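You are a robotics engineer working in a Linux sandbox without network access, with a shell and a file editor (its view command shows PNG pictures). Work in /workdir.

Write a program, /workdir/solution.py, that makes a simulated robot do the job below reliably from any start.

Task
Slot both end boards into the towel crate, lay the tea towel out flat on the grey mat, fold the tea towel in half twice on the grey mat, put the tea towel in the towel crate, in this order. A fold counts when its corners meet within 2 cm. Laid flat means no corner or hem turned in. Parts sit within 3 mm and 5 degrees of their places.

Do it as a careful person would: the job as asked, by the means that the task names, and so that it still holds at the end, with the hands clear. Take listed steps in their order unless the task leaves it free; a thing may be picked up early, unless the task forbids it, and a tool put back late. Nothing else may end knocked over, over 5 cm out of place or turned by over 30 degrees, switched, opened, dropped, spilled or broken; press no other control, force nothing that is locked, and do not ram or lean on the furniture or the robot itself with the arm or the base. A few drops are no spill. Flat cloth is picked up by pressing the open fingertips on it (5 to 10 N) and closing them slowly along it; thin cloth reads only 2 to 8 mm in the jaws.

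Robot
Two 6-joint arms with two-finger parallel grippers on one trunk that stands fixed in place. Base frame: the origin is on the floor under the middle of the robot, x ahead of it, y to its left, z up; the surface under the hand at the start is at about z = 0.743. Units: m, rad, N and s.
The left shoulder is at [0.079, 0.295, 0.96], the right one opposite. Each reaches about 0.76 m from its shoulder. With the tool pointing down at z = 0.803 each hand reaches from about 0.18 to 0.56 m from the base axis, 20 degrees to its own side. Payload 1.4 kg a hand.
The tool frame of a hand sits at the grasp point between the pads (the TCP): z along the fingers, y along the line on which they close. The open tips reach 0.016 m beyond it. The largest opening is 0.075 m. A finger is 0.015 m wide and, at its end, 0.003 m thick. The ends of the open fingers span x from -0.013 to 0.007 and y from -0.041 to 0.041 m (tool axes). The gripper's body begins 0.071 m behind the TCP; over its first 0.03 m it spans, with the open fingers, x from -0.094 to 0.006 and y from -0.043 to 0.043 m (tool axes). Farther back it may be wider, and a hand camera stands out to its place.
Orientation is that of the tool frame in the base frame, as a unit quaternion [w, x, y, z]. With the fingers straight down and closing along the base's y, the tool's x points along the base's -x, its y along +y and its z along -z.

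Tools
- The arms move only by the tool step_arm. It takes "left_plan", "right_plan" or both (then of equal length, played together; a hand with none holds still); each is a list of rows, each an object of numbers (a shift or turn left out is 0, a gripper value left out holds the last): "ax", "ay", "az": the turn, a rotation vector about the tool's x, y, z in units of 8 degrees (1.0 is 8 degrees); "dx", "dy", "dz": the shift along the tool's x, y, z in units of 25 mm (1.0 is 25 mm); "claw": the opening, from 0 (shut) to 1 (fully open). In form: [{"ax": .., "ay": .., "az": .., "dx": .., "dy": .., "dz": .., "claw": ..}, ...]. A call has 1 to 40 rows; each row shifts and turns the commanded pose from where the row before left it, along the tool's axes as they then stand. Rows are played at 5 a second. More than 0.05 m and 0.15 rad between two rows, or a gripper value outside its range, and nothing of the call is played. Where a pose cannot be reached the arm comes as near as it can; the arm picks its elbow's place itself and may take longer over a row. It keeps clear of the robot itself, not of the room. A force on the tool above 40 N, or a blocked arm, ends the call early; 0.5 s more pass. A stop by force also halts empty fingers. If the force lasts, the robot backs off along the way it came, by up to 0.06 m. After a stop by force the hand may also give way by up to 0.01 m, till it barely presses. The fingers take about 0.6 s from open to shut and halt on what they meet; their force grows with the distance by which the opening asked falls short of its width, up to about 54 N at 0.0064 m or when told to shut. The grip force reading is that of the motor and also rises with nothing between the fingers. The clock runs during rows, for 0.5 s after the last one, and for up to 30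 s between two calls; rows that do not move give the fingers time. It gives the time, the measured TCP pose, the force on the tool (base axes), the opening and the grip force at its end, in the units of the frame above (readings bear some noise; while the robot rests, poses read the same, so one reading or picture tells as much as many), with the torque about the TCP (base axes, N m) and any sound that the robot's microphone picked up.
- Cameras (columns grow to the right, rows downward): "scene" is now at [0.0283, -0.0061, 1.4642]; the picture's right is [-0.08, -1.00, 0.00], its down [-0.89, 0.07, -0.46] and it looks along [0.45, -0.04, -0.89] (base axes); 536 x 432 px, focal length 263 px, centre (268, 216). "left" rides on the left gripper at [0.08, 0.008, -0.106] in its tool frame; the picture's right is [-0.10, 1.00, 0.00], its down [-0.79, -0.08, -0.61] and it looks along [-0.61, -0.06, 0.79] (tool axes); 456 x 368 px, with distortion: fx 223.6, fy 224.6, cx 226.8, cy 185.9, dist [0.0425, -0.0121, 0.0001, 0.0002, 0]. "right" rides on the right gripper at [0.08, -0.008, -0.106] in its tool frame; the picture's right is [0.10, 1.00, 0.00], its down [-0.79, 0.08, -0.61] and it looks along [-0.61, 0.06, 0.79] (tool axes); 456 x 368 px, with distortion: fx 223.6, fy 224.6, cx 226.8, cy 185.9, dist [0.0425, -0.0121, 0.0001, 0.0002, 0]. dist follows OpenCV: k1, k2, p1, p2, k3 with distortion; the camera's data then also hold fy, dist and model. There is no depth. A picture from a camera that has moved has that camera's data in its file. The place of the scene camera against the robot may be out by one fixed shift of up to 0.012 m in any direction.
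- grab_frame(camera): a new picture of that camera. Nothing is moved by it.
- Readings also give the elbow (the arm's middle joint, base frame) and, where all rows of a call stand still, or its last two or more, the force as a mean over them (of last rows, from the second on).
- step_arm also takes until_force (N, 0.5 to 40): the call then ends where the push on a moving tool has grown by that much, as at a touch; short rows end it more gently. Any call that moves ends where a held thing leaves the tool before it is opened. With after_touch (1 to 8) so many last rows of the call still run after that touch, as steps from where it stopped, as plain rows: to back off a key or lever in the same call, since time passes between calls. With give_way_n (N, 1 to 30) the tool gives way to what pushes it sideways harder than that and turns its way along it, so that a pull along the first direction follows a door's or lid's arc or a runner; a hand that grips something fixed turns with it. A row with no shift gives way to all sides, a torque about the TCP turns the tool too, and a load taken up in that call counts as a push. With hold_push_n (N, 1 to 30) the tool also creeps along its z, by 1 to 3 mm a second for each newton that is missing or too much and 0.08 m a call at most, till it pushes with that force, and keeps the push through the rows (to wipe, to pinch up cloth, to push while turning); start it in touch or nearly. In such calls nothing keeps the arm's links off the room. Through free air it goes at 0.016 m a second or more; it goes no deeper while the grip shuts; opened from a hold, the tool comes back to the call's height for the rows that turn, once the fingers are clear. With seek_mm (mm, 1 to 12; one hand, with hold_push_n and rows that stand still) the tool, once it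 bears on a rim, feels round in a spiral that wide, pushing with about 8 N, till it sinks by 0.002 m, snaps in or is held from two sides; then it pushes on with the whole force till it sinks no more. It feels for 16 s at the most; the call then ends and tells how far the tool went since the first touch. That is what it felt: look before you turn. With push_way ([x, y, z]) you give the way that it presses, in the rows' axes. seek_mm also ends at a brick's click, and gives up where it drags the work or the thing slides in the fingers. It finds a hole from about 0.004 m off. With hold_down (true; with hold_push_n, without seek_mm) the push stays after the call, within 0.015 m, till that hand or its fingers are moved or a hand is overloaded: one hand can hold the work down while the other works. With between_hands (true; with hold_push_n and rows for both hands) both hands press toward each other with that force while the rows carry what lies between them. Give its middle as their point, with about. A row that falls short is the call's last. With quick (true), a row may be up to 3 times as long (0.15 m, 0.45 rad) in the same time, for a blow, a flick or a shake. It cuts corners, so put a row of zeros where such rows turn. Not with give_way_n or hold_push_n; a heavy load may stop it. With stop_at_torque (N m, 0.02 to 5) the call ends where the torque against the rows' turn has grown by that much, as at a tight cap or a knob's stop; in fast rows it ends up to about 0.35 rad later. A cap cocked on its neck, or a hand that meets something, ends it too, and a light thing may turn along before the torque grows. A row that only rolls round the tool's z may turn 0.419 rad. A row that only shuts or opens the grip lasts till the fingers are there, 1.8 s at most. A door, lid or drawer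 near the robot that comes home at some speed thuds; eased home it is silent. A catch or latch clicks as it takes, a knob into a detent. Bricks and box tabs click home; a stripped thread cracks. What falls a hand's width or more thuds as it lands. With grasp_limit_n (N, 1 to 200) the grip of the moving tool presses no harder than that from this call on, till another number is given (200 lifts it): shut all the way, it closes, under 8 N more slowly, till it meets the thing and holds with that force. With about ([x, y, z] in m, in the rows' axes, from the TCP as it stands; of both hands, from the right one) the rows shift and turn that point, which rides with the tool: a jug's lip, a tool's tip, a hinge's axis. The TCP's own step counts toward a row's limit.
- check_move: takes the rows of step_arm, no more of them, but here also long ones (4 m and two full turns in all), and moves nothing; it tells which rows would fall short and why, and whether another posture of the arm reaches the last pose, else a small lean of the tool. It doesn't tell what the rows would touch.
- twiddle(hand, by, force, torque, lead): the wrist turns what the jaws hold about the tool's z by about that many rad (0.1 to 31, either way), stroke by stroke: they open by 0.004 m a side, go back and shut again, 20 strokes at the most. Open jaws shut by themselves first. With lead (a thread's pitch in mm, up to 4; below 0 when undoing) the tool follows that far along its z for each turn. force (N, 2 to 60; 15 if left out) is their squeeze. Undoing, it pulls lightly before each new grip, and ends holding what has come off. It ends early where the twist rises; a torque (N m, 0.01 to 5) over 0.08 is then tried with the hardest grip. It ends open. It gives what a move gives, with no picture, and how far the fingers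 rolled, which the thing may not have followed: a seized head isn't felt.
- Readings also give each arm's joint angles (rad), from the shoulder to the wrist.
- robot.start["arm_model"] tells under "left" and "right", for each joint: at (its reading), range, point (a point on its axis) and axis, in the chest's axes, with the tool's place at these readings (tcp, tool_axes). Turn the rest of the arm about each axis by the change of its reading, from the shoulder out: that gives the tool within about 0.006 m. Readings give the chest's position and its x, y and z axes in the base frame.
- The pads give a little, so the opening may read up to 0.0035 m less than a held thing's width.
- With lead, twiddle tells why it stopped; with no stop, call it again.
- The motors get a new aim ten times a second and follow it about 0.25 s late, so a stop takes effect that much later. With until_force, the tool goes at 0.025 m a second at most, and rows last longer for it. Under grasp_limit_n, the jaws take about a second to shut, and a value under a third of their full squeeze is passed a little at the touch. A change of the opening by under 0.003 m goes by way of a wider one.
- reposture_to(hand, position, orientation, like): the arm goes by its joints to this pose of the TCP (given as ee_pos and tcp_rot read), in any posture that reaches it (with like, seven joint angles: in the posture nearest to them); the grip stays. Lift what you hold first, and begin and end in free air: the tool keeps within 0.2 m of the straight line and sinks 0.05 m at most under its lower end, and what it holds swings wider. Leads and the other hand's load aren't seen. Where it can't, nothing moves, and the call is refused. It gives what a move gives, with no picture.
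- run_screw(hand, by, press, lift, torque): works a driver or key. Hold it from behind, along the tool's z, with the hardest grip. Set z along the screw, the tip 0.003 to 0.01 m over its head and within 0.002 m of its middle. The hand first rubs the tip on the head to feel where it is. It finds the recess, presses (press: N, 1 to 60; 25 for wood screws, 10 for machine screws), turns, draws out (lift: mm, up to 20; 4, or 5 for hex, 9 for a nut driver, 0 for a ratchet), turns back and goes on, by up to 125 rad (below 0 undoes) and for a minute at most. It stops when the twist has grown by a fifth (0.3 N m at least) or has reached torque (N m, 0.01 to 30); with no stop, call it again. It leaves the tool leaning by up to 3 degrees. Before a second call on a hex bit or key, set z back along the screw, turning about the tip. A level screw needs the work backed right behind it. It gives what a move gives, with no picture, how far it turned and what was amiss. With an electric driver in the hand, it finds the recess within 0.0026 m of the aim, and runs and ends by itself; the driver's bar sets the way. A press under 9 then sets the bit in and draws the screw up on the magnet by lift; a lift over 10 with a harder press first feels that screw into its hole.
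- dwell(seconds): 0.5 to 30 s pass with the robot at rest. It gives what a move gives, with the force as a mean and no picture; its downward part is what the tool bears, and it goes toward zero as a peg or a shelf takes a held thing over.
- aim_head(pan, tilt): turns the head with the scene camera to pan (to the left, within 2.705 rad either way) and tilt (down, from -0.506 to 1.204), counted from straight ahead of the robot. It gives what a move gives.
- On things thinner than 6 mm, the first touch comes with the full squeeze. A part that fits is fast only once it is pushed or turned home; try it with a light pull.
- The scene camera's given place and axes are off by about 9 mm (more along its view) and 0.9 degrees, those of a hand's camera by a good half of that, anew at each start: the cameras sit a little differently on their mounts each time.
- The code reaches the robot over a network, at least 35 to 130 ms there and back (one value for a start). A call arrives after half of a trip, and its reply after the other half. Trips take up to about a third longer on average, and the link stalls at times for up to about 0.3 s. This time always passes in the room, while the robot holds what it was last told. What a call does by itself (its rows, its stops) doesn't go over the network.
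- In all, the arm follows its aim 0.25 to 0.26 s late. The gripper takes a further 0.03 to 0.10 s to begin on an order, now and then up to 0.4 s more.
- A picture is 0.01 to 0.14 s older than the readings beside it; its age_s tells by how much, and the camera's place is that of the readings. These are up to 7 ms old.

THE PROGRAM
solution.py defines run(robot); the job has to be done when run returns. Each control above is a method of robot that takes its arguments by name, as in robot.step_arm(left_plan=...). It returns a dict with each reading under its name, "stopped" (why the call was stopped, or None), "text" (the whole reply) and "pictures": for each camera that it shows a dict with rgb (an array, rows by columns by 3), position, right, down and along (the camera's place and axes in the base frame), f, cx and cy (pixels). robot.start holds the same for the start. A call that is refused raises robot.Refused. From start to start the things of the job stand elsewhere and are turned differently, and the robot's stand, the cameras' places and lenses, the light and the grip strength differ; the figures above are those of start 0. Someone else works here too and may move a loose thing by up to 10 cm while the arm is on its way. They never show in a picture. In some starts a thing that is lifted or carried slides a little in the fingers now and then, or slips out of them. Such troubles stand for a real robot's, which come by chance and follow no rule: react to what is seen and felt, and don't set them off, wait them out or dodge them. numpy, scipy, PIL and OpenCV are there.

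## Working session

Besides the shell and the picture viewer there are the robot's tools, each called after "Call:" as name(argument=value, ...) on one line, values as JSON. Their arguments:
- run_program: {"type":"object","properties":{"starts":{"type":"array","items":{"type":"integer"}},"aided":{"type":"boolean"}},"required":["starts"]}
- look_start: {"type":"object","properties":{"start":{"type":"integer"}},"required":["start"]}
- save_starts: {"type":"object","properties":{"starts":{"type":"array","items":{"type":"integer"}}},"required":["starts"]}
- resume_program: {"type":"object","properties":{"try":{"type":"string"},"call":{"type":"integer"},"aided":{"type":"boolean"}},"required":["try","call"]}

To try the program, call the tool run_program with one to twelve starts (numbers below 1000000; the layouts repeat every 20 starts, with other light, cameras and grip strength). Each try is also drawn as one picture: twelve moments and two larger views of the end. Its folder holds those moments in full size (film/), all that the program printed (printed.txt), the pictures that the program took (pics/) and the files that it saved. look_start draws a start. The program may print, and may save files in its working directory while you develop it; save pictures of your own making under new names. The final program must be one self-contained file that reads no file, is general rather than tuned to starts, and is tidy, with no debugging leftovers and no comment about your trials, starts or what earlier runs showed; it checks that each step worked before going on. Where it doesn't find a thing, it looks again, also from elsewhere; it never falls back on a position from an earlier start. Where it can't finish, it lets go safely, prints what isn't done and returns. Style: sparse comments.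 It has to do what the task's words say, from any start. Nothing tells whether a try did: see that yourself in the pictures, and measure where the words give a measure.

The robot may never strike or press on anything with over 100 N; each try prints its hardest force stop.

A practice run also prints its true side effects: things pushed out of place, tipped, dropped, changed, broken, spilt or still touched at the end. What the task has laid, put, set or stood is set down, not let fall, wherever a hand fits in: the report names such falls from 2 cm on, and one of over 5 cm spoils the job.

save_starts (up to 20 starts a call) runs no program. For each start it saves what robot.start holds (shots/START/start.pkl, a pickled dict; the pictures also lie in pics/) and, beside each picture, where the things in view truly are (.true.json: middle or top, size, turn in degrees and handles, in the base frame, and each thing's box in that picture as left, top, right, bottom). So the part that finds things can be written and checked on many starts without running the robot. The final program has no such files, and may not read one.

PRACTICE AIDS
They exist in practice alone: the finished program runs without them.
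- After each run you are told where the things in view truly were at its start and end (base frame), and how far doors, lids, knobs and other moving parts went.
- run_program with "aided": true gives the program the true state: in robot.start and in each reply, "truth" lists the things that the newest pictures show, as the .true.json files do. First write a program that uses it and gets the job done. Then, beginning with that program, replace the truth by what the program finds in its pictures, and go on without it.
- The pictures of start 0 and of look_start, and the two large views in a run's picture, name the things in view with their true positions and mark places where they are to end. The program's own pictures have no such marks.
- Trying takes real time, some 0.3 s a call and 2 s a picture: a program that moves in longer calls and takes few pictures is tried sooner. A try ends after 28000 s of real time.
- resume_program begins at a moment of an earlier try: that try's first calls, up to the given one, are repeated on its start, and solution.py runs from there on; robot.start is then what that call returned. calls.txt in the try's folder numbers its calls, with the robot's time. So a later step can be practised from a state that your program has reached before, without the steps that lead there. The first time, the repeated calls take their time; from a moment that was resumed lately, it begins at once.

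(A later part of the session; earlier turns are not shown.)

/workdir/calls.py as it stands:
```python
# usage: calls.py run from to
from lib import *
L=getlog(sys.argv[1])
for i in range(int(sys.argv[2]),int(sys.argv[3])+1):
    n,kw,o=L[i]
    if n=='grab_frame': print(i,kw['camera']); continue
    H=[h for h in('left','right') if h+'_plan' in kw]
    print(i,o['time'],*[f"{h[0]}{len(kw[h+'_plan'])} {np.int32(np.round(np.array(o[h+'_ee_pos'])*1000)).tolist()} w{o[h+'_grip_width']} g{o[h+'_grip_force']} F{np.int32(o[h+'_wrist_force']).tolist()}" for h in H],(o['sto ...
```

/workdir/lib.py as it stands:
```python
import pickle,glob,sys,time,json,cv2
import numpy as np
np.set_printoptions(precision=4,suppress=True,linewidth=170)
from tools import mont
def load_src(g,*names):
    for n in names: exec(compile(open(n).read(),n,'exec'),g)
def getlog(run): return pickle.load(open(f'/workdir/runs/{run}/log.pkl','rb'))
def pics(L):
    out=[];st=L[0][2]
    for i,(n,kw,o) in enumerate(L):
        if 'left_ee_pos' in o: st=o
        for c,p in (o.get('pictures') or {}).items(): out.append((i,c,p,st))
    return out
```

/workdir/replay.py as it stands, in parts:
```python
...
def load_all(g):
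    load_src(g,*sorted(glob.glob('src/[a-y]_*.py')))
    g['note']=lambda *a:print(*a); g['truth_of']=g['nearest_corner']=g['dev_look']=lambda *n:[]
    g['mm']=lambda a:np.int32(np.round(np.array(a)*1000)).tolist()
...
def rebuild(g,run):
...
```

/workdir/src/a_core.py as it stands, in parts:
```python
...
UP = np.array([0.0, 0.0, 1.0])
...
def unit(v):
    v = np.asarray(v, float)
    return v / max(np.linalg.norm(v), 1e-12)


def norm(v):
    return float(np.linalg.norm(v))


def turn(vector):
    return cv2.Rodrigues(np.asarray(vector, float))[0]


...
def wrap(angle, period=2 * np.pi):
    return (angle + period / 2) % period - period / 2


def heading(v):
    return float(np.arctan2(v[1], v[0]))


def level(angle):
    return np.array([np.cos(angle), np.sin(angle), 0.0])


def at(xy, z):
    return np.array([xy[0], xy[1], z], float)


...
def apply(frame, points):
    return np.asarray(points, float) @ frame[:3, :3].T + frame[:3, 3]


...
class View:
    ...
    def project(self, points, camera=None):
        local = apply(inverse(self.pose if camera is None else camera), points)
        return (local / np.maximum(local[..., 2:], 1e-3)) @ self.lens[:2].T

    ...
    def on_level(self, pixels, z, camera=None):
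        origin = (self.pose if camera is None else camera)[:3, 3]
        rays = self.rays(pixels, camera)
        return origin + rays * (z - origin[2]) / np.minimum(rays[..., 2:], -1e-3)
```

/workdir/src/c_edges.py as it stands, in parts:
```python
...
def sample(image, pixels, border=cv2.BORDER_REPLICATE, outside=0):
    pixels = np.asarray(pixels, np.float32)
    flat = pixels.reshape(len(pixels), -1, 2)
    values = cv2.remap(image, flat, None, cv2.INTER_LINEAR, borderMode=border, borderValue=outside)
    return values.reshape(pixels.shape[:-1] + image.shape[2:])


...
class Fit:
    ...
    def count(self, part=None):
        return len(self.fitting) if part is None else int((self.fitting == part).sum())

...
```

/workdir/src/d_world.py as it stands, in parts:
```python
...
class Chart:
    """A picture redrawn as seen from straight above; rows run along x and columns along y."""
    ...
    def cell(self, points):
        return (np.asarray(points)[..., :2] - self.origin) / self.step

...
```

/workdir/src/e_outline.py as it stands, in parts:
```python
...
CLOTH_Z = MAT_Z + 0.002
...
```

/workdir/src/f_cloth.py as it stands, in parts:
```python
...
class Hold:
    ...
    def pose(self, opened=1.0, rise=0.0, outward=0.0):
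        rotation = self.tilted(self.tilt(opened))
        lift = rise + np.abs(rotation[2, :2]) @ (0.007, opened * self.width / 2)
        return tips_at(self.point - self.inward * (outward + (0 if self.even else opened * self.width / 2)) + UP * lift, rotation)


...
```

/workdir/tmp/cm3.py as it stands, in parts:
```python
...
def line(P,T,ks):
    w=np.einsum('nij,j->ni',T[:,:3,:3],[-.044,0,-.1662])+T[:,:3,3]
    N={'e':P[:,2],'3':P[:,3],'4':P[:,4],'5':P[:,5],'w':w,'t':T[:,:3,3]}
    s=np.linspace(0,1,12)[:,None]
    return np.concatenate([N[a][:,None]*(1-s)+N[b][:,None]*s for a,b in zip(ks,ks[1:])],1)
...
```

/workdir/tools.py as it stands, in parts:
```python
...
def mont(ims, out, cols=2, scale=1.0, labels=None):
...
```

View /workdir/tmp/v.png

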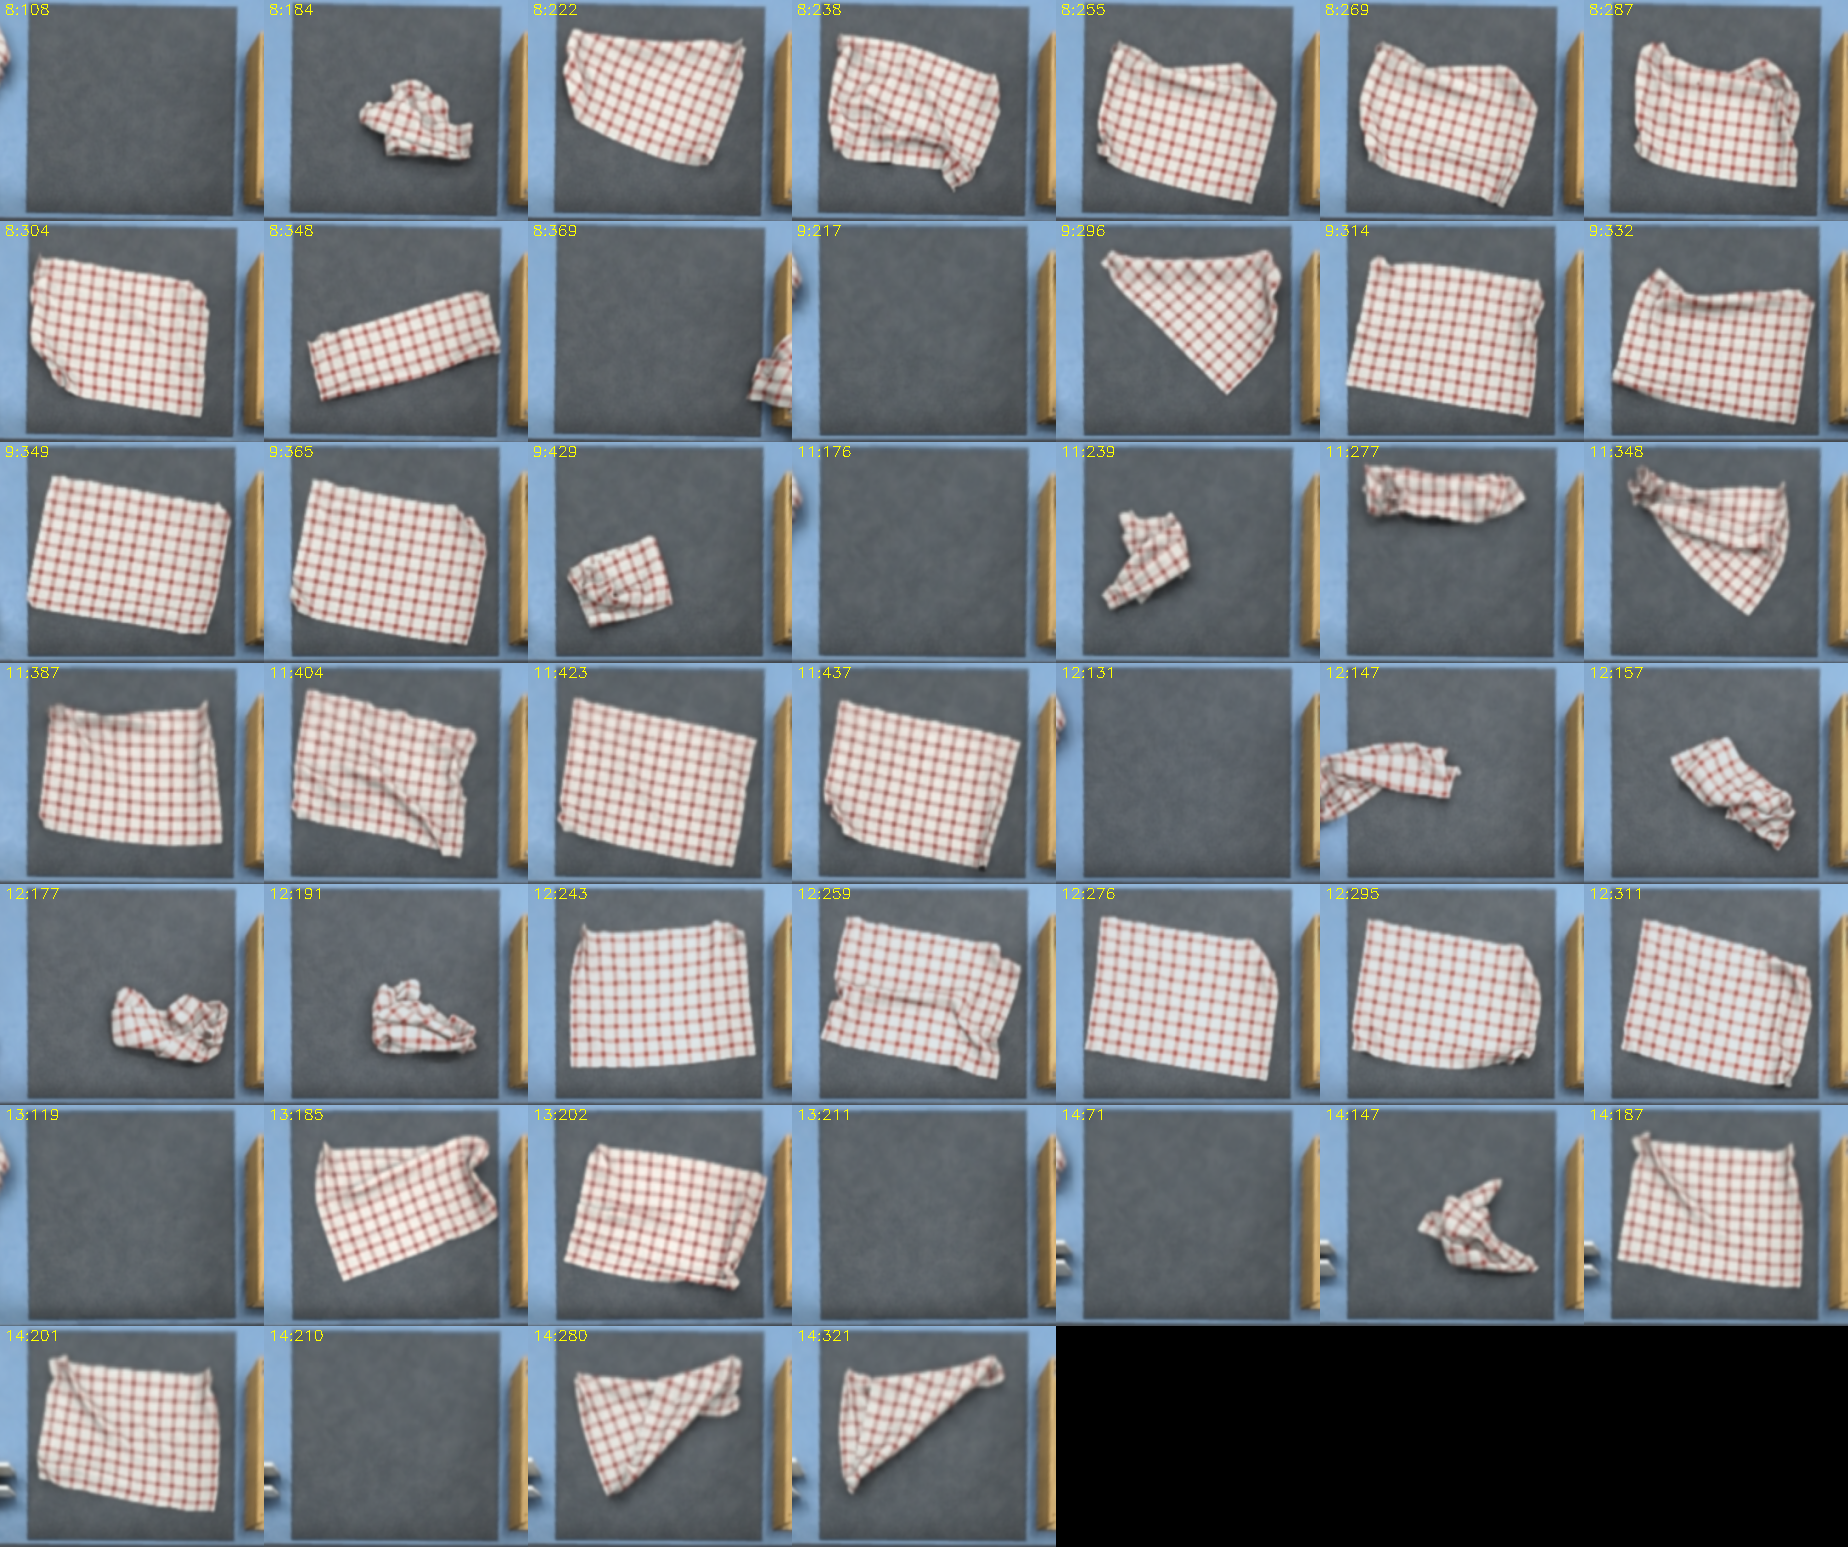

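```bash
cd /workdir && cat > tmp/tails.py <<'E'
# close-ups before single-hand pinches that follow a trail, with true corners marked
from replay import *
import re
load_all(globals()); note=lambda *a:None
def true_frame(w):
    m=w.frames['mat']; h=heading(m[:3,0]); return m@pose([0,0,0],turn(UP*(wrap(h,np.pi/2)-h)))@pose([-.445,.07,-.74])
ims=[];lab=[]
for run in sys.argv[3:]:
    L,b,w,goto=rebuild(globals(),run); lines=open(f'runs/{run}/out.txt').read().split('\n')
    for p,l,n in zip(lines,lines[1:],lines[2:]):
        m=re.match(r"\[(\d+) \d+s\] pinch \{'(\w+)': \(\[(\d+), (-?\d+)\], (-?\d+), ([\d.]+)",l)
        if not m or l.count('(')>1 or 'taut' not in n or 'neigh' in p: continue
        i=int(m[1])
        while L[i][0]!='grab_frame': i-=1
        v=goto(i); P=np.array([int(m[3]),int(m[4]),745])/1000; ch=Chart(v,CLOTH_Z,P,(.2,.22),.001); im=np.uint8(ch.rgb.clip(0,255)).copy()
        t=[t for t in L[i][2]['truth'] if t['name']=='tea towel']
        if t:
            for c in apply(true_frame(w),t[0]['own_corners']):
                if c[2]<.78: cv2.circle(im,tuple(np.int32(ch.cell(c)[::-1])),4,(0,255,0),1)
        cv2.line(im,tuple(np.int32(ch.cell(P)[::-1])),tuple(np.int32(ch.cell(P-float(m[6])*level(np.radians(int(m[5]))))[::-1])),(0,0,255),2)
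        ims.append(im[::-1,::-1].copy()); lab.append(run.split('start')[1]+':'+str(i)+' '+n.split()[-1][1:4])
mont(ims,'tmp/v.png',int(sys.argv[1]),float(sys.argv[2]),lab)
E
./py tmp/tails.py 8 1 040_start{8,9,11,14}
```

```text
(no output)
```

View /workdir/tmp/v.png

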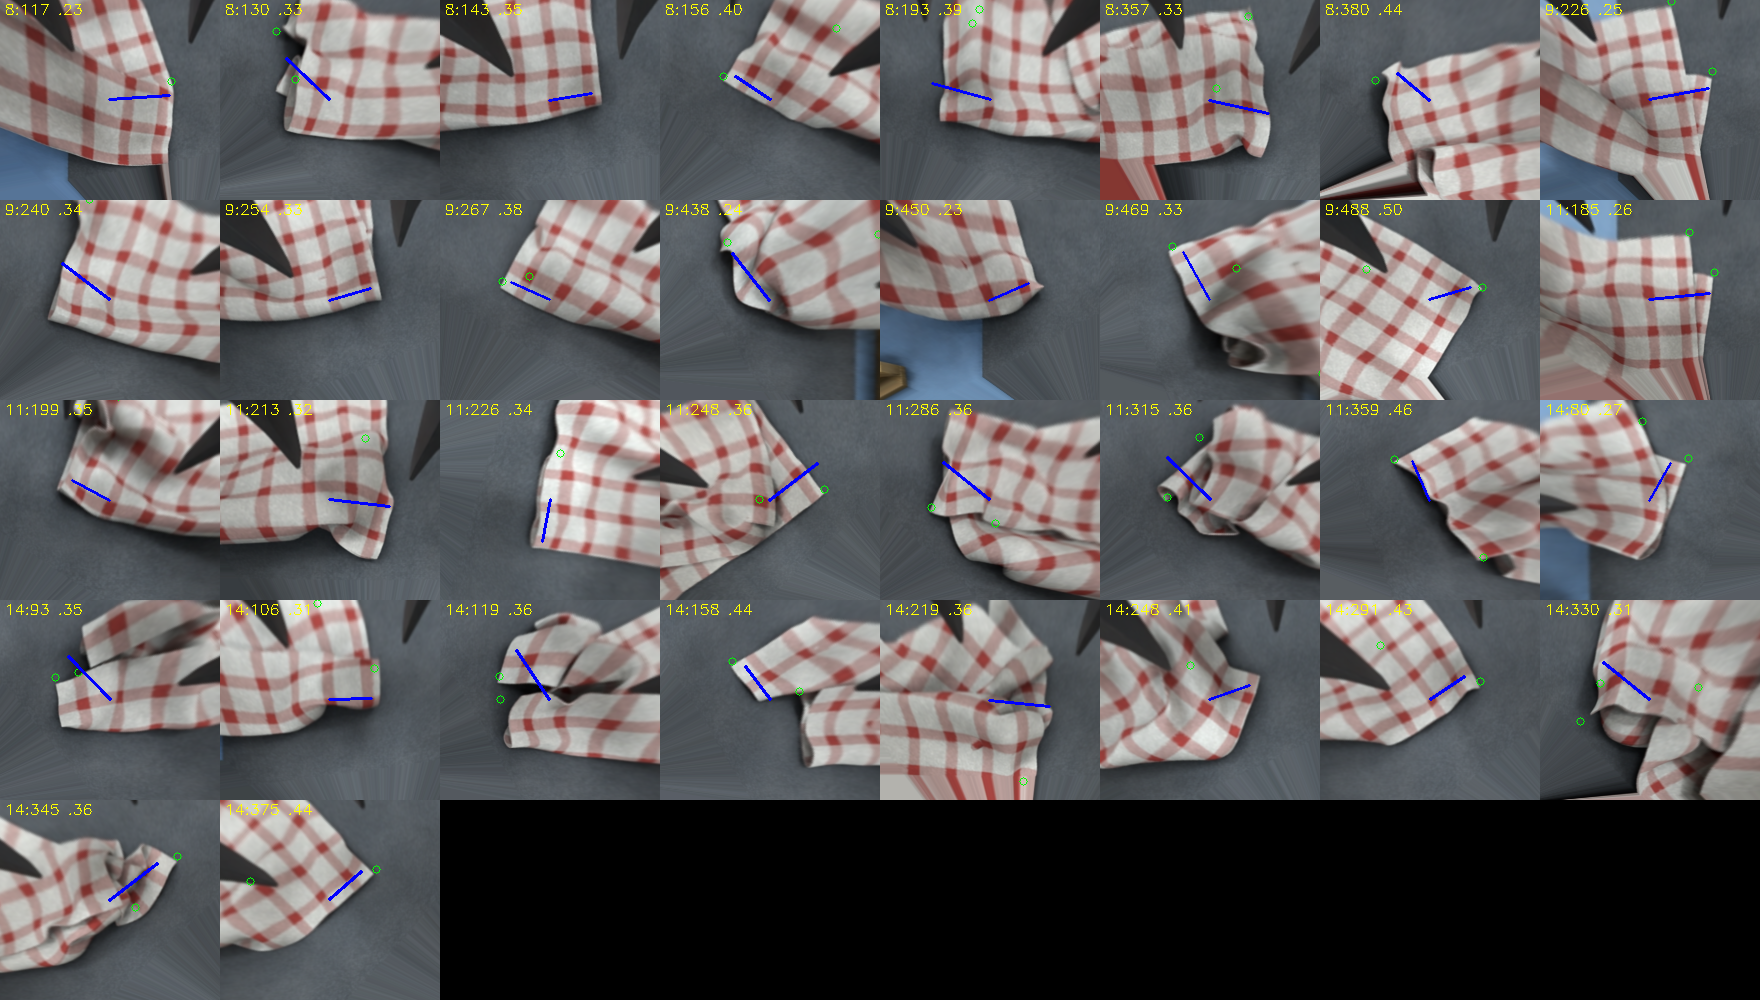

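```bash
cd /workdir && cat > tmp/nb.py <<'E'
from replay import *
import re
load_all(globals()); note=lambda *a:None
def true_frame(w):
    m=w.frames['mat']; h=heading(m[:3,0]); return m@pose([0,0,0],turn(UP*(wrap(h,np.pi/2)-h)))@pose([-.445,.07,-.74])
ims=[];lab=[]
for run in sys.argv[3:]:
    L,b,w,goto=rebuild(globals(),run); lines=[l for l in open(f'runs/{run}/out.txt').read().split('\n') if 'hanging' not in l]+['']*5
    for k,l in enumerate(lines):
        m=re.match(r"\[(\d+) \d+s\] neigh",l)
        if not m: continue
        i=int(m[1]); v=goto(i); ch=Chart(v,CLOTH_Z,w.frames['mat'][:3,3]+(0,.03,0),(.44,.56),.002); im=np.uint8(ch.rgb.clip(0,255)).copy()
        t=[t for t in L[i][2]['truth'] if t['name']=='tea towel']
        for n,c in enumerate(apply(true_frame(w),t[0]['own_corners'])): cv2.circle(im,tuple(np.int32(ch.cell(c)[::-1])),3,[(0,255,0),(0,255,0),(0,0,255),(0,0,255)][n],1)
        res=[x.split()[3] for x in lines[k+3:k+5] if ' look' in x]
        ims.append(im[::-1,::-1].copy()); lab.append(run.split('start')[1]+':'+str(i)+' '+lines[k-1].split()[-1][1:4]+'>'+''.join([x.split()[-1][1:4] for x in lines[k+1:k+4] if 'taut' in x])+' '+''.join(res))
mont(ims,'tmp/v.png',int(sys.argv[1]),float(sys.argv[2]),lab)
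E
./py tmp/nb.py 6 1.1 040_start{8,9,11,12,13,14,16,17}
```

```text
(no output)
```

View /workdir/tmp/v.png

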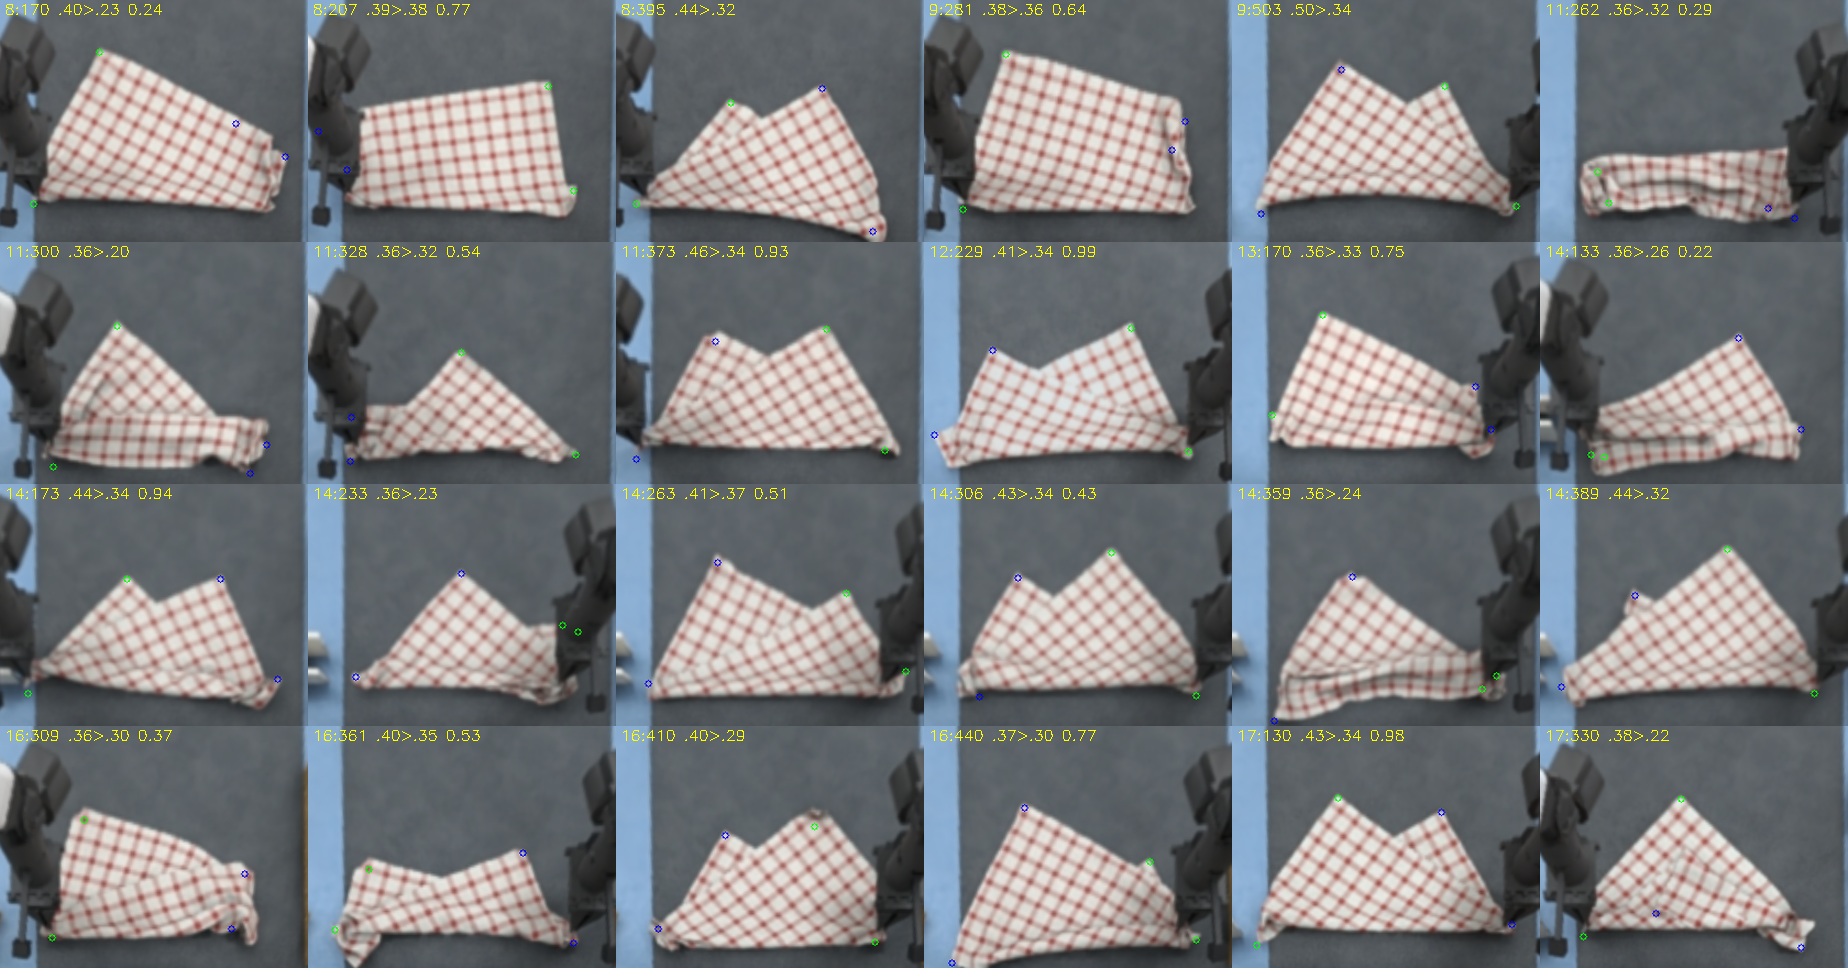

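```bash
cd /workdir && cat > tmp/insp.py <<'E'
# usage: insp.py cols scale run:from-to ...   rectified close-ups round the true corners
from replay import *
load_all(globals()); note=lambda *a:None
def true_frame(w):
    m=w.frames['mat']; h=heading(m[:3,0]); return m@pose([0,0,0],turn(UP*(wrap(h,np.pi/2)-h)))@pose([-.445,.07,-.74])
ims=[];lab=[]
for a in sys.argv[3:]:
    run,r=a.split(':'); lo,hi=map(int,r.split('-')); L,b,w,goto=rebuild(globals(),run)
    for i in range(lo,min(hi,len(L))):
        if L[i][0]!='grab_frame' or L[i][1]['camera']=='scene': continue
        v=goto(i)
        if v.pose[2,2]>-.9: continue
        t=[t for t in L[i][2]['truth'] if t['name']=='tea towel']
        if not t: continue
        C=apply(true_frame(w),t[0]['own_corners']); P=C[np.linalg.norm((C-v.pose[:3,3])[:,:2],axis=1).argmin()]; C=C[np.linalg.norm(C-P,axis=1)<.08]; C=C[C[:,2].argsort()]
        ch=Chart(v,C[-1,2]-.002,C.mean(0)+.03*unit(at(v.pose[:3,3]-C.mean(0),0)),(.16,.16),.0005); im=np.uint8(sample(v.rgb,ch.pixels)).copy()
        for n,c in enumerate(C): cv2.circle(im,tuple(np.int32(ch.cell(v.on_level(v.project(c),ch.z))[::-1])),4,(0,255,0) if n==len(C)-1 else (0,0,255) if n==0 else (255,255,0),1)
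        ims.append(im[::-1,::-1].copy()); lab.append(run.split('start')[1]+':'+str(i))
mont(ims,'tmp/v.png',int(sys.argv[1]),float(sys.argv[2]),lab)
E
./py tmp/insp.py 6 1 040_start9:384-430 040_start12:330-425 040_start17:183-272
```

```text
(no output)
```

View /workdir/tmp/v.png

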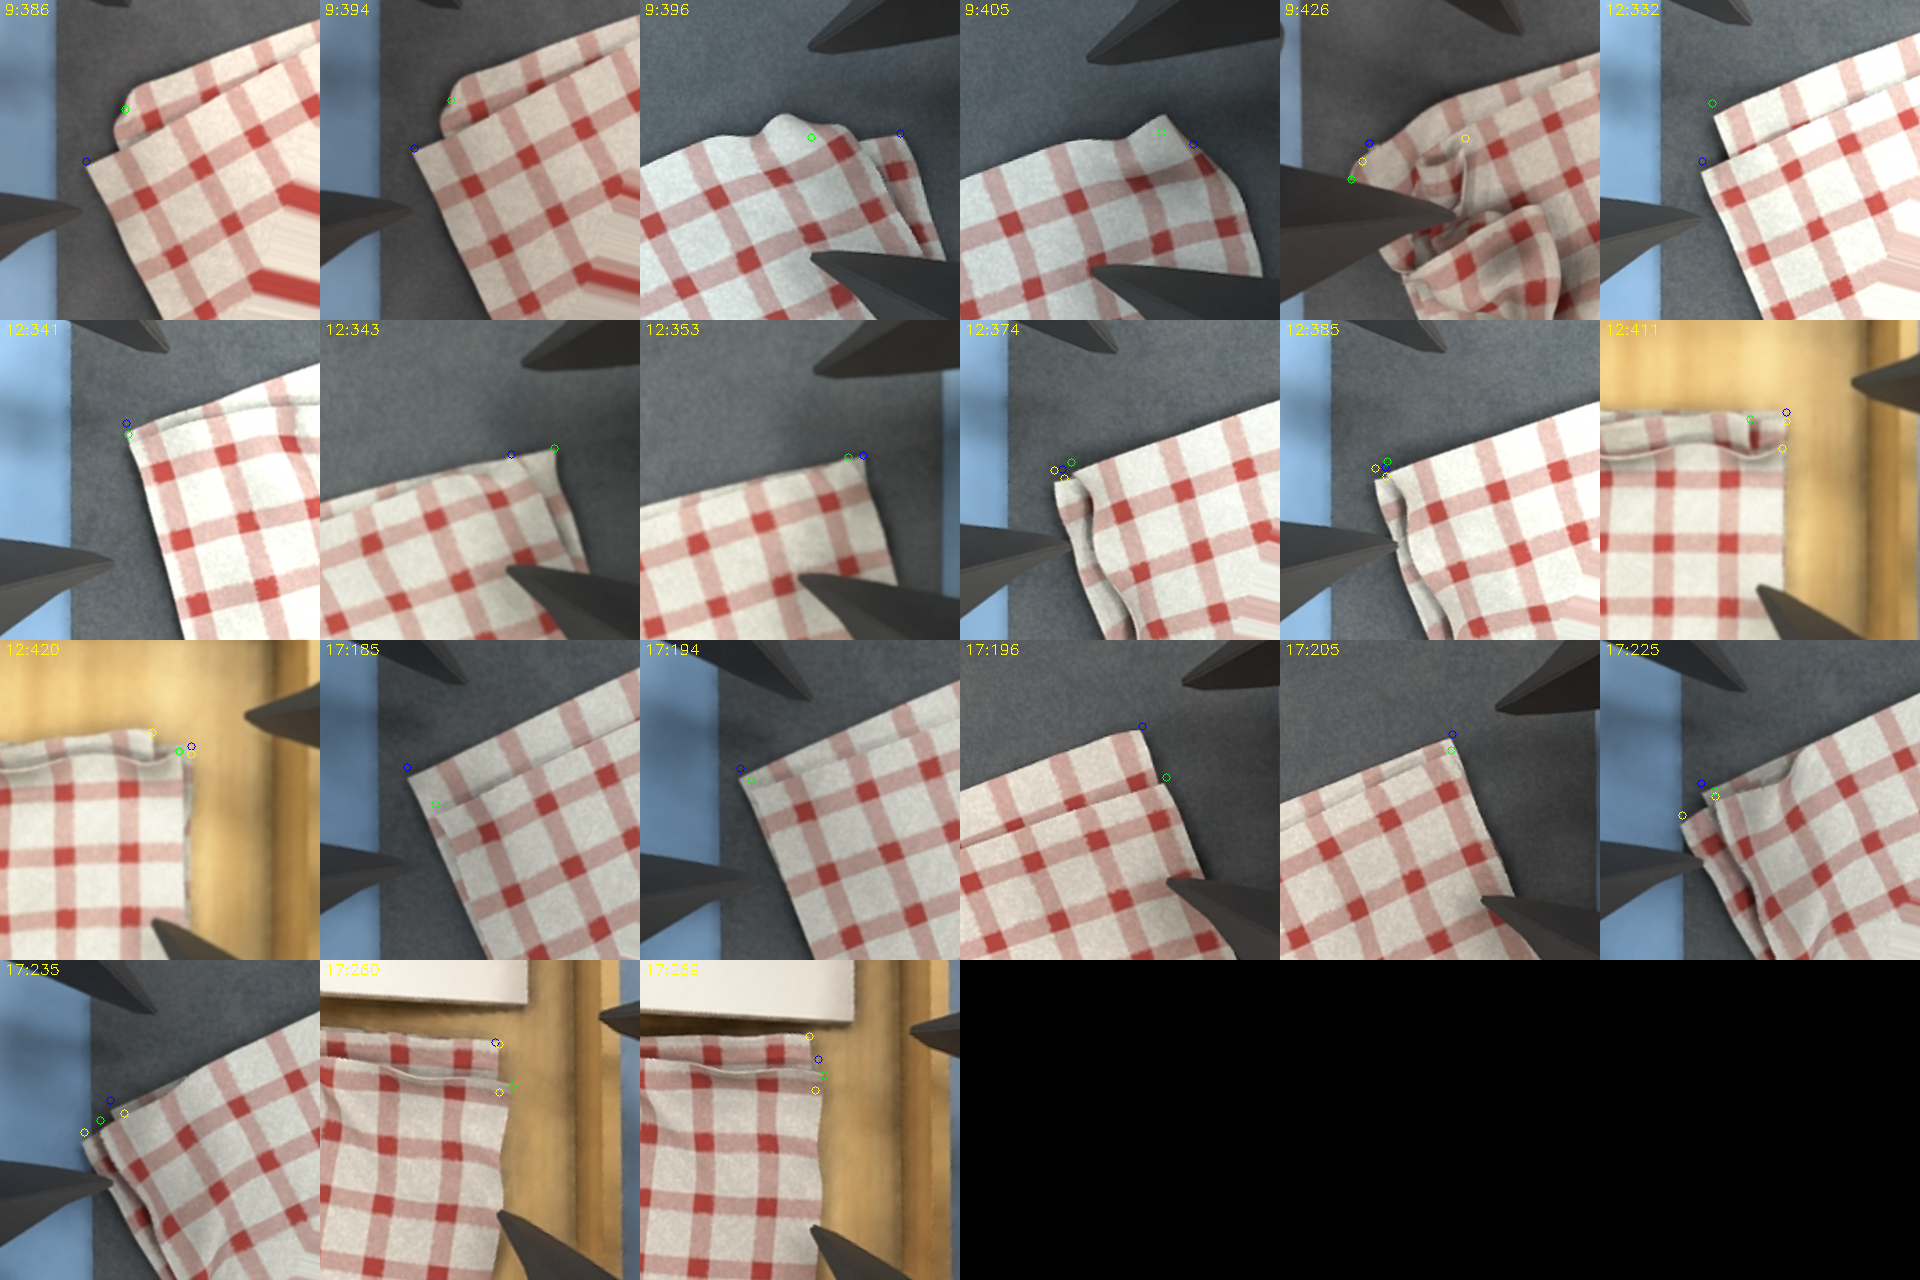

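```bash
cd /workdir && cat > tmp/t50.py <<'E'
from replay import *
load_all(globals()); note=lambda *a:None
def true_frame(w):
    m=w.frames['mat']; h=heading(m[:3,0]); return m@pose([0,0,0],turn(UP*(wrap(h,np.pi/2)-h)))@pose([-.445,.07,-.74])
ims=[];lab=[]
for a in sys.argv[3:]:
    run,I=a.split(':'); L,b,w,goto=rebuild(globals(),run)
    for i in map(int,I.split(',')):
        while L[i][0]!='grab_frame': i-=1
        v=goto(i); im=v.rgb.copy()
        t=[t for t in L[i][2].get('truth',[]) if t['name']=='tea towel']
        if t:
            for c in apply(true_frame(w),t[0]['own_corners']): cv2.circle(im,tuple(np.int32(v.project(c).clip(-99,999))),3,(0,255,0),1)
        ims.append(im if im.shape[1]==456 else cv2.resize(im[60:336,140:482],(456,368))); lab.append(run.split('start')[1]+':'+str(i))
mont(ims,'tmp/v.png',int(sys.argv[1]),float(sys.argv[2]),lab)
E
cp tmp/t50.py tc.py; python3 calls.py 040_start12 14 22 | cut -c1-100;  ./py tc.py 4 1 040_start12:19,133,138,404,409,422 040_start17:81,86,253,258,271 040_start14:73
```

```text
14 left
15 right
16 22.6 l11 [498, 170, 921] w0.0748 g0.0 F[-9, 2, -2] r11 [499, -169, 920] w0.0749 g0.1 F[-6, -1, -1
17 left
18 right
19 24.9 l7 [480, 440, 923] w0.0748 g0.1 F[-9, -3, -2] r7 [480, -441, 920] w0.0749 g0.1 F[-1, 0, -1] 
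20 left
21 right
22 29.4 l10 [194, 550, 969] w0.0748 g0.2 F[2, 3, 0] r10 [170, -572, 982] w0.0749 g0.0 F[1, -5, 1]  
```

View /workdir/tmp/v.png

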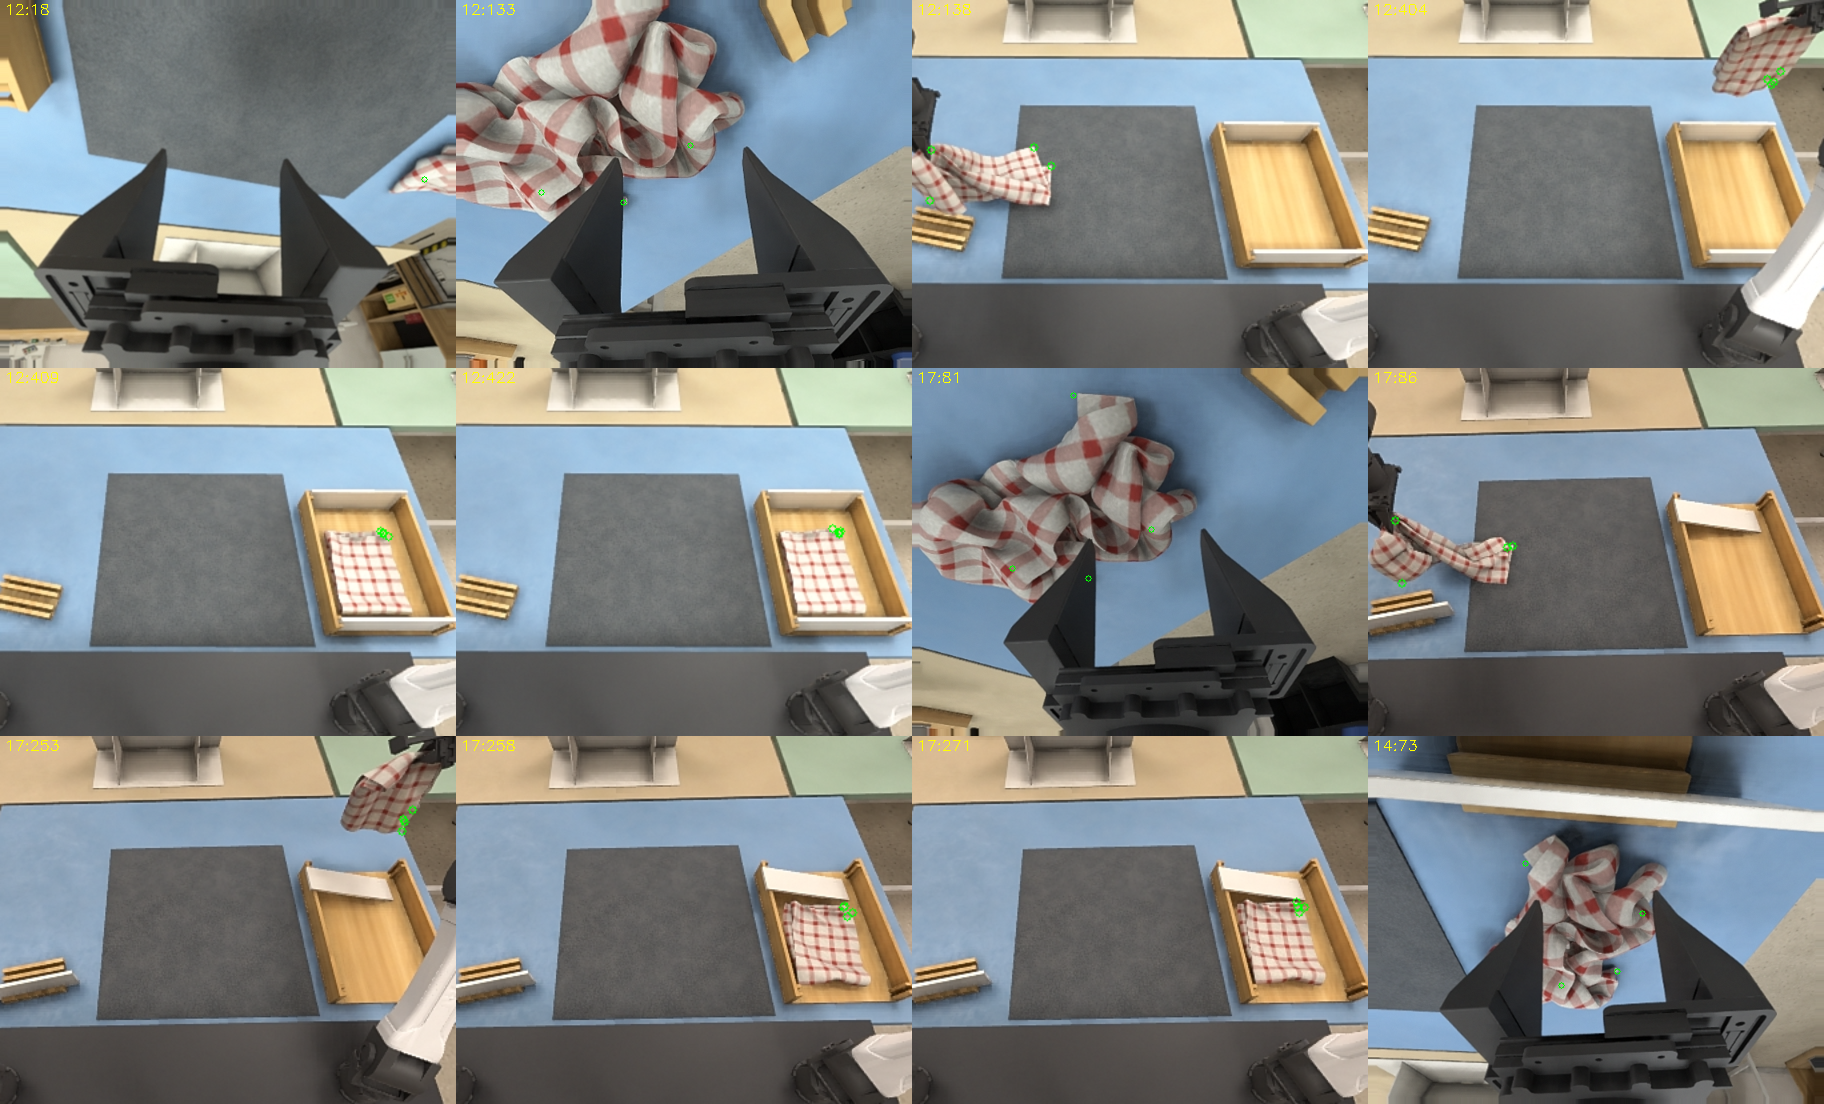

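```bash
cd /workdir && cat tmp/t4.py fake.py ed.py mkall mkres | head -120
```

```text
from fake import *
load_all(globals()); note=lambda *a:print('   ',*a) if a[0] in('goal','stroke','relay') else None
for run in sys.argv[1:]:
  L,b,w,goto,R=fake_world(globals(),run); t=time.time(); m=w.frames['mat'][:3,3]; print('=====',run,m)
  J=Joiner(w)
  for p,s in zip(BOARDS,J.slots()): w.frames[p]=shifted(s,UP*(BOARD[2]/2-SEAT))
  H=Hands(w); S=Spreader(H); F=Folder(H); H.aim=lambda *a:None; H.tauten=lambda *a:H.span() if a else .38
  fo=lambda c,*a:fake_outline(globals(),w,m[:2]+c,*a)
  H.close_up=lambda *a:fo((0,.5),(.1,.1))
  def tr(name,f):
    print(name); b.park()
    try: return f()
    except Failed as e: print('   FAILED',e)
  o=H.outline(); Q=[fo((0,.22),(.1,.3),.5),fo((-.02,.02),(.22,.3))]; H.outline=lambda:Q.pop(0)
  tr('open',lambda:S.open_up(o))
  for V['kind'],V['rskim'] in ((0,.035),(1,0)):
    sh=Sheet(fo((.02,.01),(.3,.44))); tr('relay',lambda:S.relay(sh))
    sh=Sheet(fo((-.015,.005),(.3,.44),SKEW)); tr('away',lambda:S.relay(sh))
  tr('1',lambda:F.fold(sh)); c=np.array((-.045,-.005)); a=.33
  s2=Sheet(fo(c,(.15,.44),a)); far=sorted(sorted(s2.corners,key=lambda k:-k.point@level(a))[:2],key=lambda k:-k.point[1])
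  def fix(h,k,z,e=0): H.inspect({h:k.point},.19+e); print('    cam',mm((b.tool(h)@w.mount[h])[:3,3]-k.point),mm(H.tip(h))); H.stroke(h,k,-.01*k.inward,z)
  for h,k in zip(HANDS,far): tr('fix',lambda:fix(h,k,.746))
  tr('2',lambda:F.fold_again(s2)); tr('fix',lambda:fix('left',far[0],.749))
  s3=Sheet(fo(c+level(a+np.pi/2)[:2]*.11,(.15,.22),a))
  for V['over'] in (0,1): tr('stow',lambda:F.stow(s3))
  tr('fix',lambda:fix('right',Corner(w.frames['crate'][:3,3]+(.07,-.075,0),level(2.35),1),.754,.04))
  print(R.rows/5,time.time()-t)
# kinematic stand-in for the robot, to catch crashes before a run
from replay import *
def fake_world(g,run='013_start1'):
    L,b,w,goto=rebuild(g,run); pose,turn,Rot=g['pose'],g['turn'],g['Rotation']
    goto(3,False); b.command={h:b.told(h) for h in g['HANDS']}; w.survey(); del b.park
    class F:
        class Refused(Exception): pass
        rows=0; held=.002
        def step_arm(s,**kw):
            st=dict(b.state); st['stopped']=None; TT={}; said=0
            assert len({len(v) for k,v in kw.items() if 'plan' in k})==1
            for h in g['HANDS']:
                T=b.told(h); TT[h]=[T]
                for r in kw.get(h+'_plan',[]):
                    d=np.array([r.get(k,0) for k in('dx','dy','dz')])*.025; a=np.radians(8)*np.array([r.get(k,0) for k in('ax','ay','az')])
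                    assert np.linalg.norm(d)<.05*(1+2*('quick' in kw)) and np.linalg.norm(a)<.15*(1+2*('quick' in kw)),(d,a)
                    T=T@pose(d,turn(a)); TT[h].append(T)
                    if 'claw' in r: st[h+'_grip_width']=max(r['claw']*.075,s.held); st[h+'_grip_force']=50*(r['claw']==0)
                    A=b.arms[h]; wd=st[h+'_grip_width']; e=(A.room(T),A.off_trunk(T,wd),w.off_things(b.drift[h].true(T),wd) if s.held<.005 else 1)
                    if (e[0]<.02 or min(e)<0) and said<2: said+=1; print('  tight',sys._getframe(3).f_code.co_name,sys._getframe(4).f_code.co_name,h,T[:3,3].round(3),np.round(e,3))
                x,y,z,ww=Rot.from_matrix(T[:3,:3]).as_quat(); st[h+'_tcp_rot']=[ww,x,y,z]; st[h+'_ee_pos']=T[:3,3].tolist()
            B=[np.array([b.arms[h].balls(T,0.02) for T in TT[h]]) for h in g['HANDS']]
            if g['apart'](*B).min()<.01: print('  arms close',*[sys._getframe(k).f_code.co_name for k in (4,5,6)],g['apart'](*B).min().round(3))
            s.rows+=max(map(len,TT.values()))+3
            return st
        def grab_frame(s,camera): return [o for n,kw,o in L if n=='grab_frame' and kw['camera']==camera][0]
    b.robot=F()
    return L,b,w,goto,b.robot
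def fake_outline(g,w,centre,size,angle=0):
    v=w.overview(); c=g['Chart'](v,g['CLOTH_Z'],(.5,-.07),(.78,1.2),.002); c.seen[:]=True
    q=(c.points-g['at'](centre,0))@g['turn'](g['UP']*angle); q=q[...,:2]+np.array(size)/2
    m=((q>0)&(q<size)).all(-1); st=(np.abs((q/.0375)%1-.5)<.13).sum(-1)
    c.rgb[:]=(88,95,101); c.rgb[m]=np.array([(215,215,210),(200,140,140),(170,60,60)])[st[m]]
    return g['Outline'](c)
def sub(path,old,new,count=1):
    s=open(path).read()
    assert s.count(old)>=1,(path,old[:60])
    assert count!=1 or s.count(old)==1,(path,'many',old[:60])
    open(path,'w').write(s.replace(old,new))
def cut(path,start,end,new):
    s=open(path).read(); i=s.index(start); j=len(s) if end is None else s.index(end,i+1)
    open(path,'w').write(s[:i]+new+s[j:])
#!/bin/bash
cd /workdir; ./mk $(ls src/[e-w]_*.py) "$@"
#!/usr/bin/env python3
# usage: mkres tmp/xN.py run:call ...   (embeds the calibrations of those moments)
import sys,pickle,subprocess,numpy as np
def L(x):
    if isinstance(x,dict): return {k:L(v) for k,v in x.items()}
    if isinstance(x,(tuple,list)): return [L(v) for v in x]
    return x.tolist() if isinstance(x,np.ndarray) else x
out=[]
for a in sys.argv[2:]:
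    r,n=a.split(':'); n=int(n); C=pickle.load(open(f'runs/{r}/cals.pkl','rb')); log=pickle.load(open(f'runs/{r}/log.pkl','rb'))
    st=[o for _,_,o in log[:n+1] if 'left_ee_pos' in o][-1]
    out.append((st['time'],L(C[n]),{k:L(v) for k,v in st.items() if k not in('pictures','truth','text','arm_model')}))
open('tmp/_res.py','w').write('\n_RES='+repr(out)+'''
def resumed(robot):
    st=robot.dwell(seconds=.5)
    for k,v in st.items(): robot.start.setdefault(k,v)
    _,c,_=min(_RES,key=lambda r:abs(r[0]-st['time']))
    b=Body(robot); b.state=st; w=World(b); restore(w,c); return b,w
''')
subprocess.run(['./mkall','tmp/_res.py',sys.argv[1]])
```

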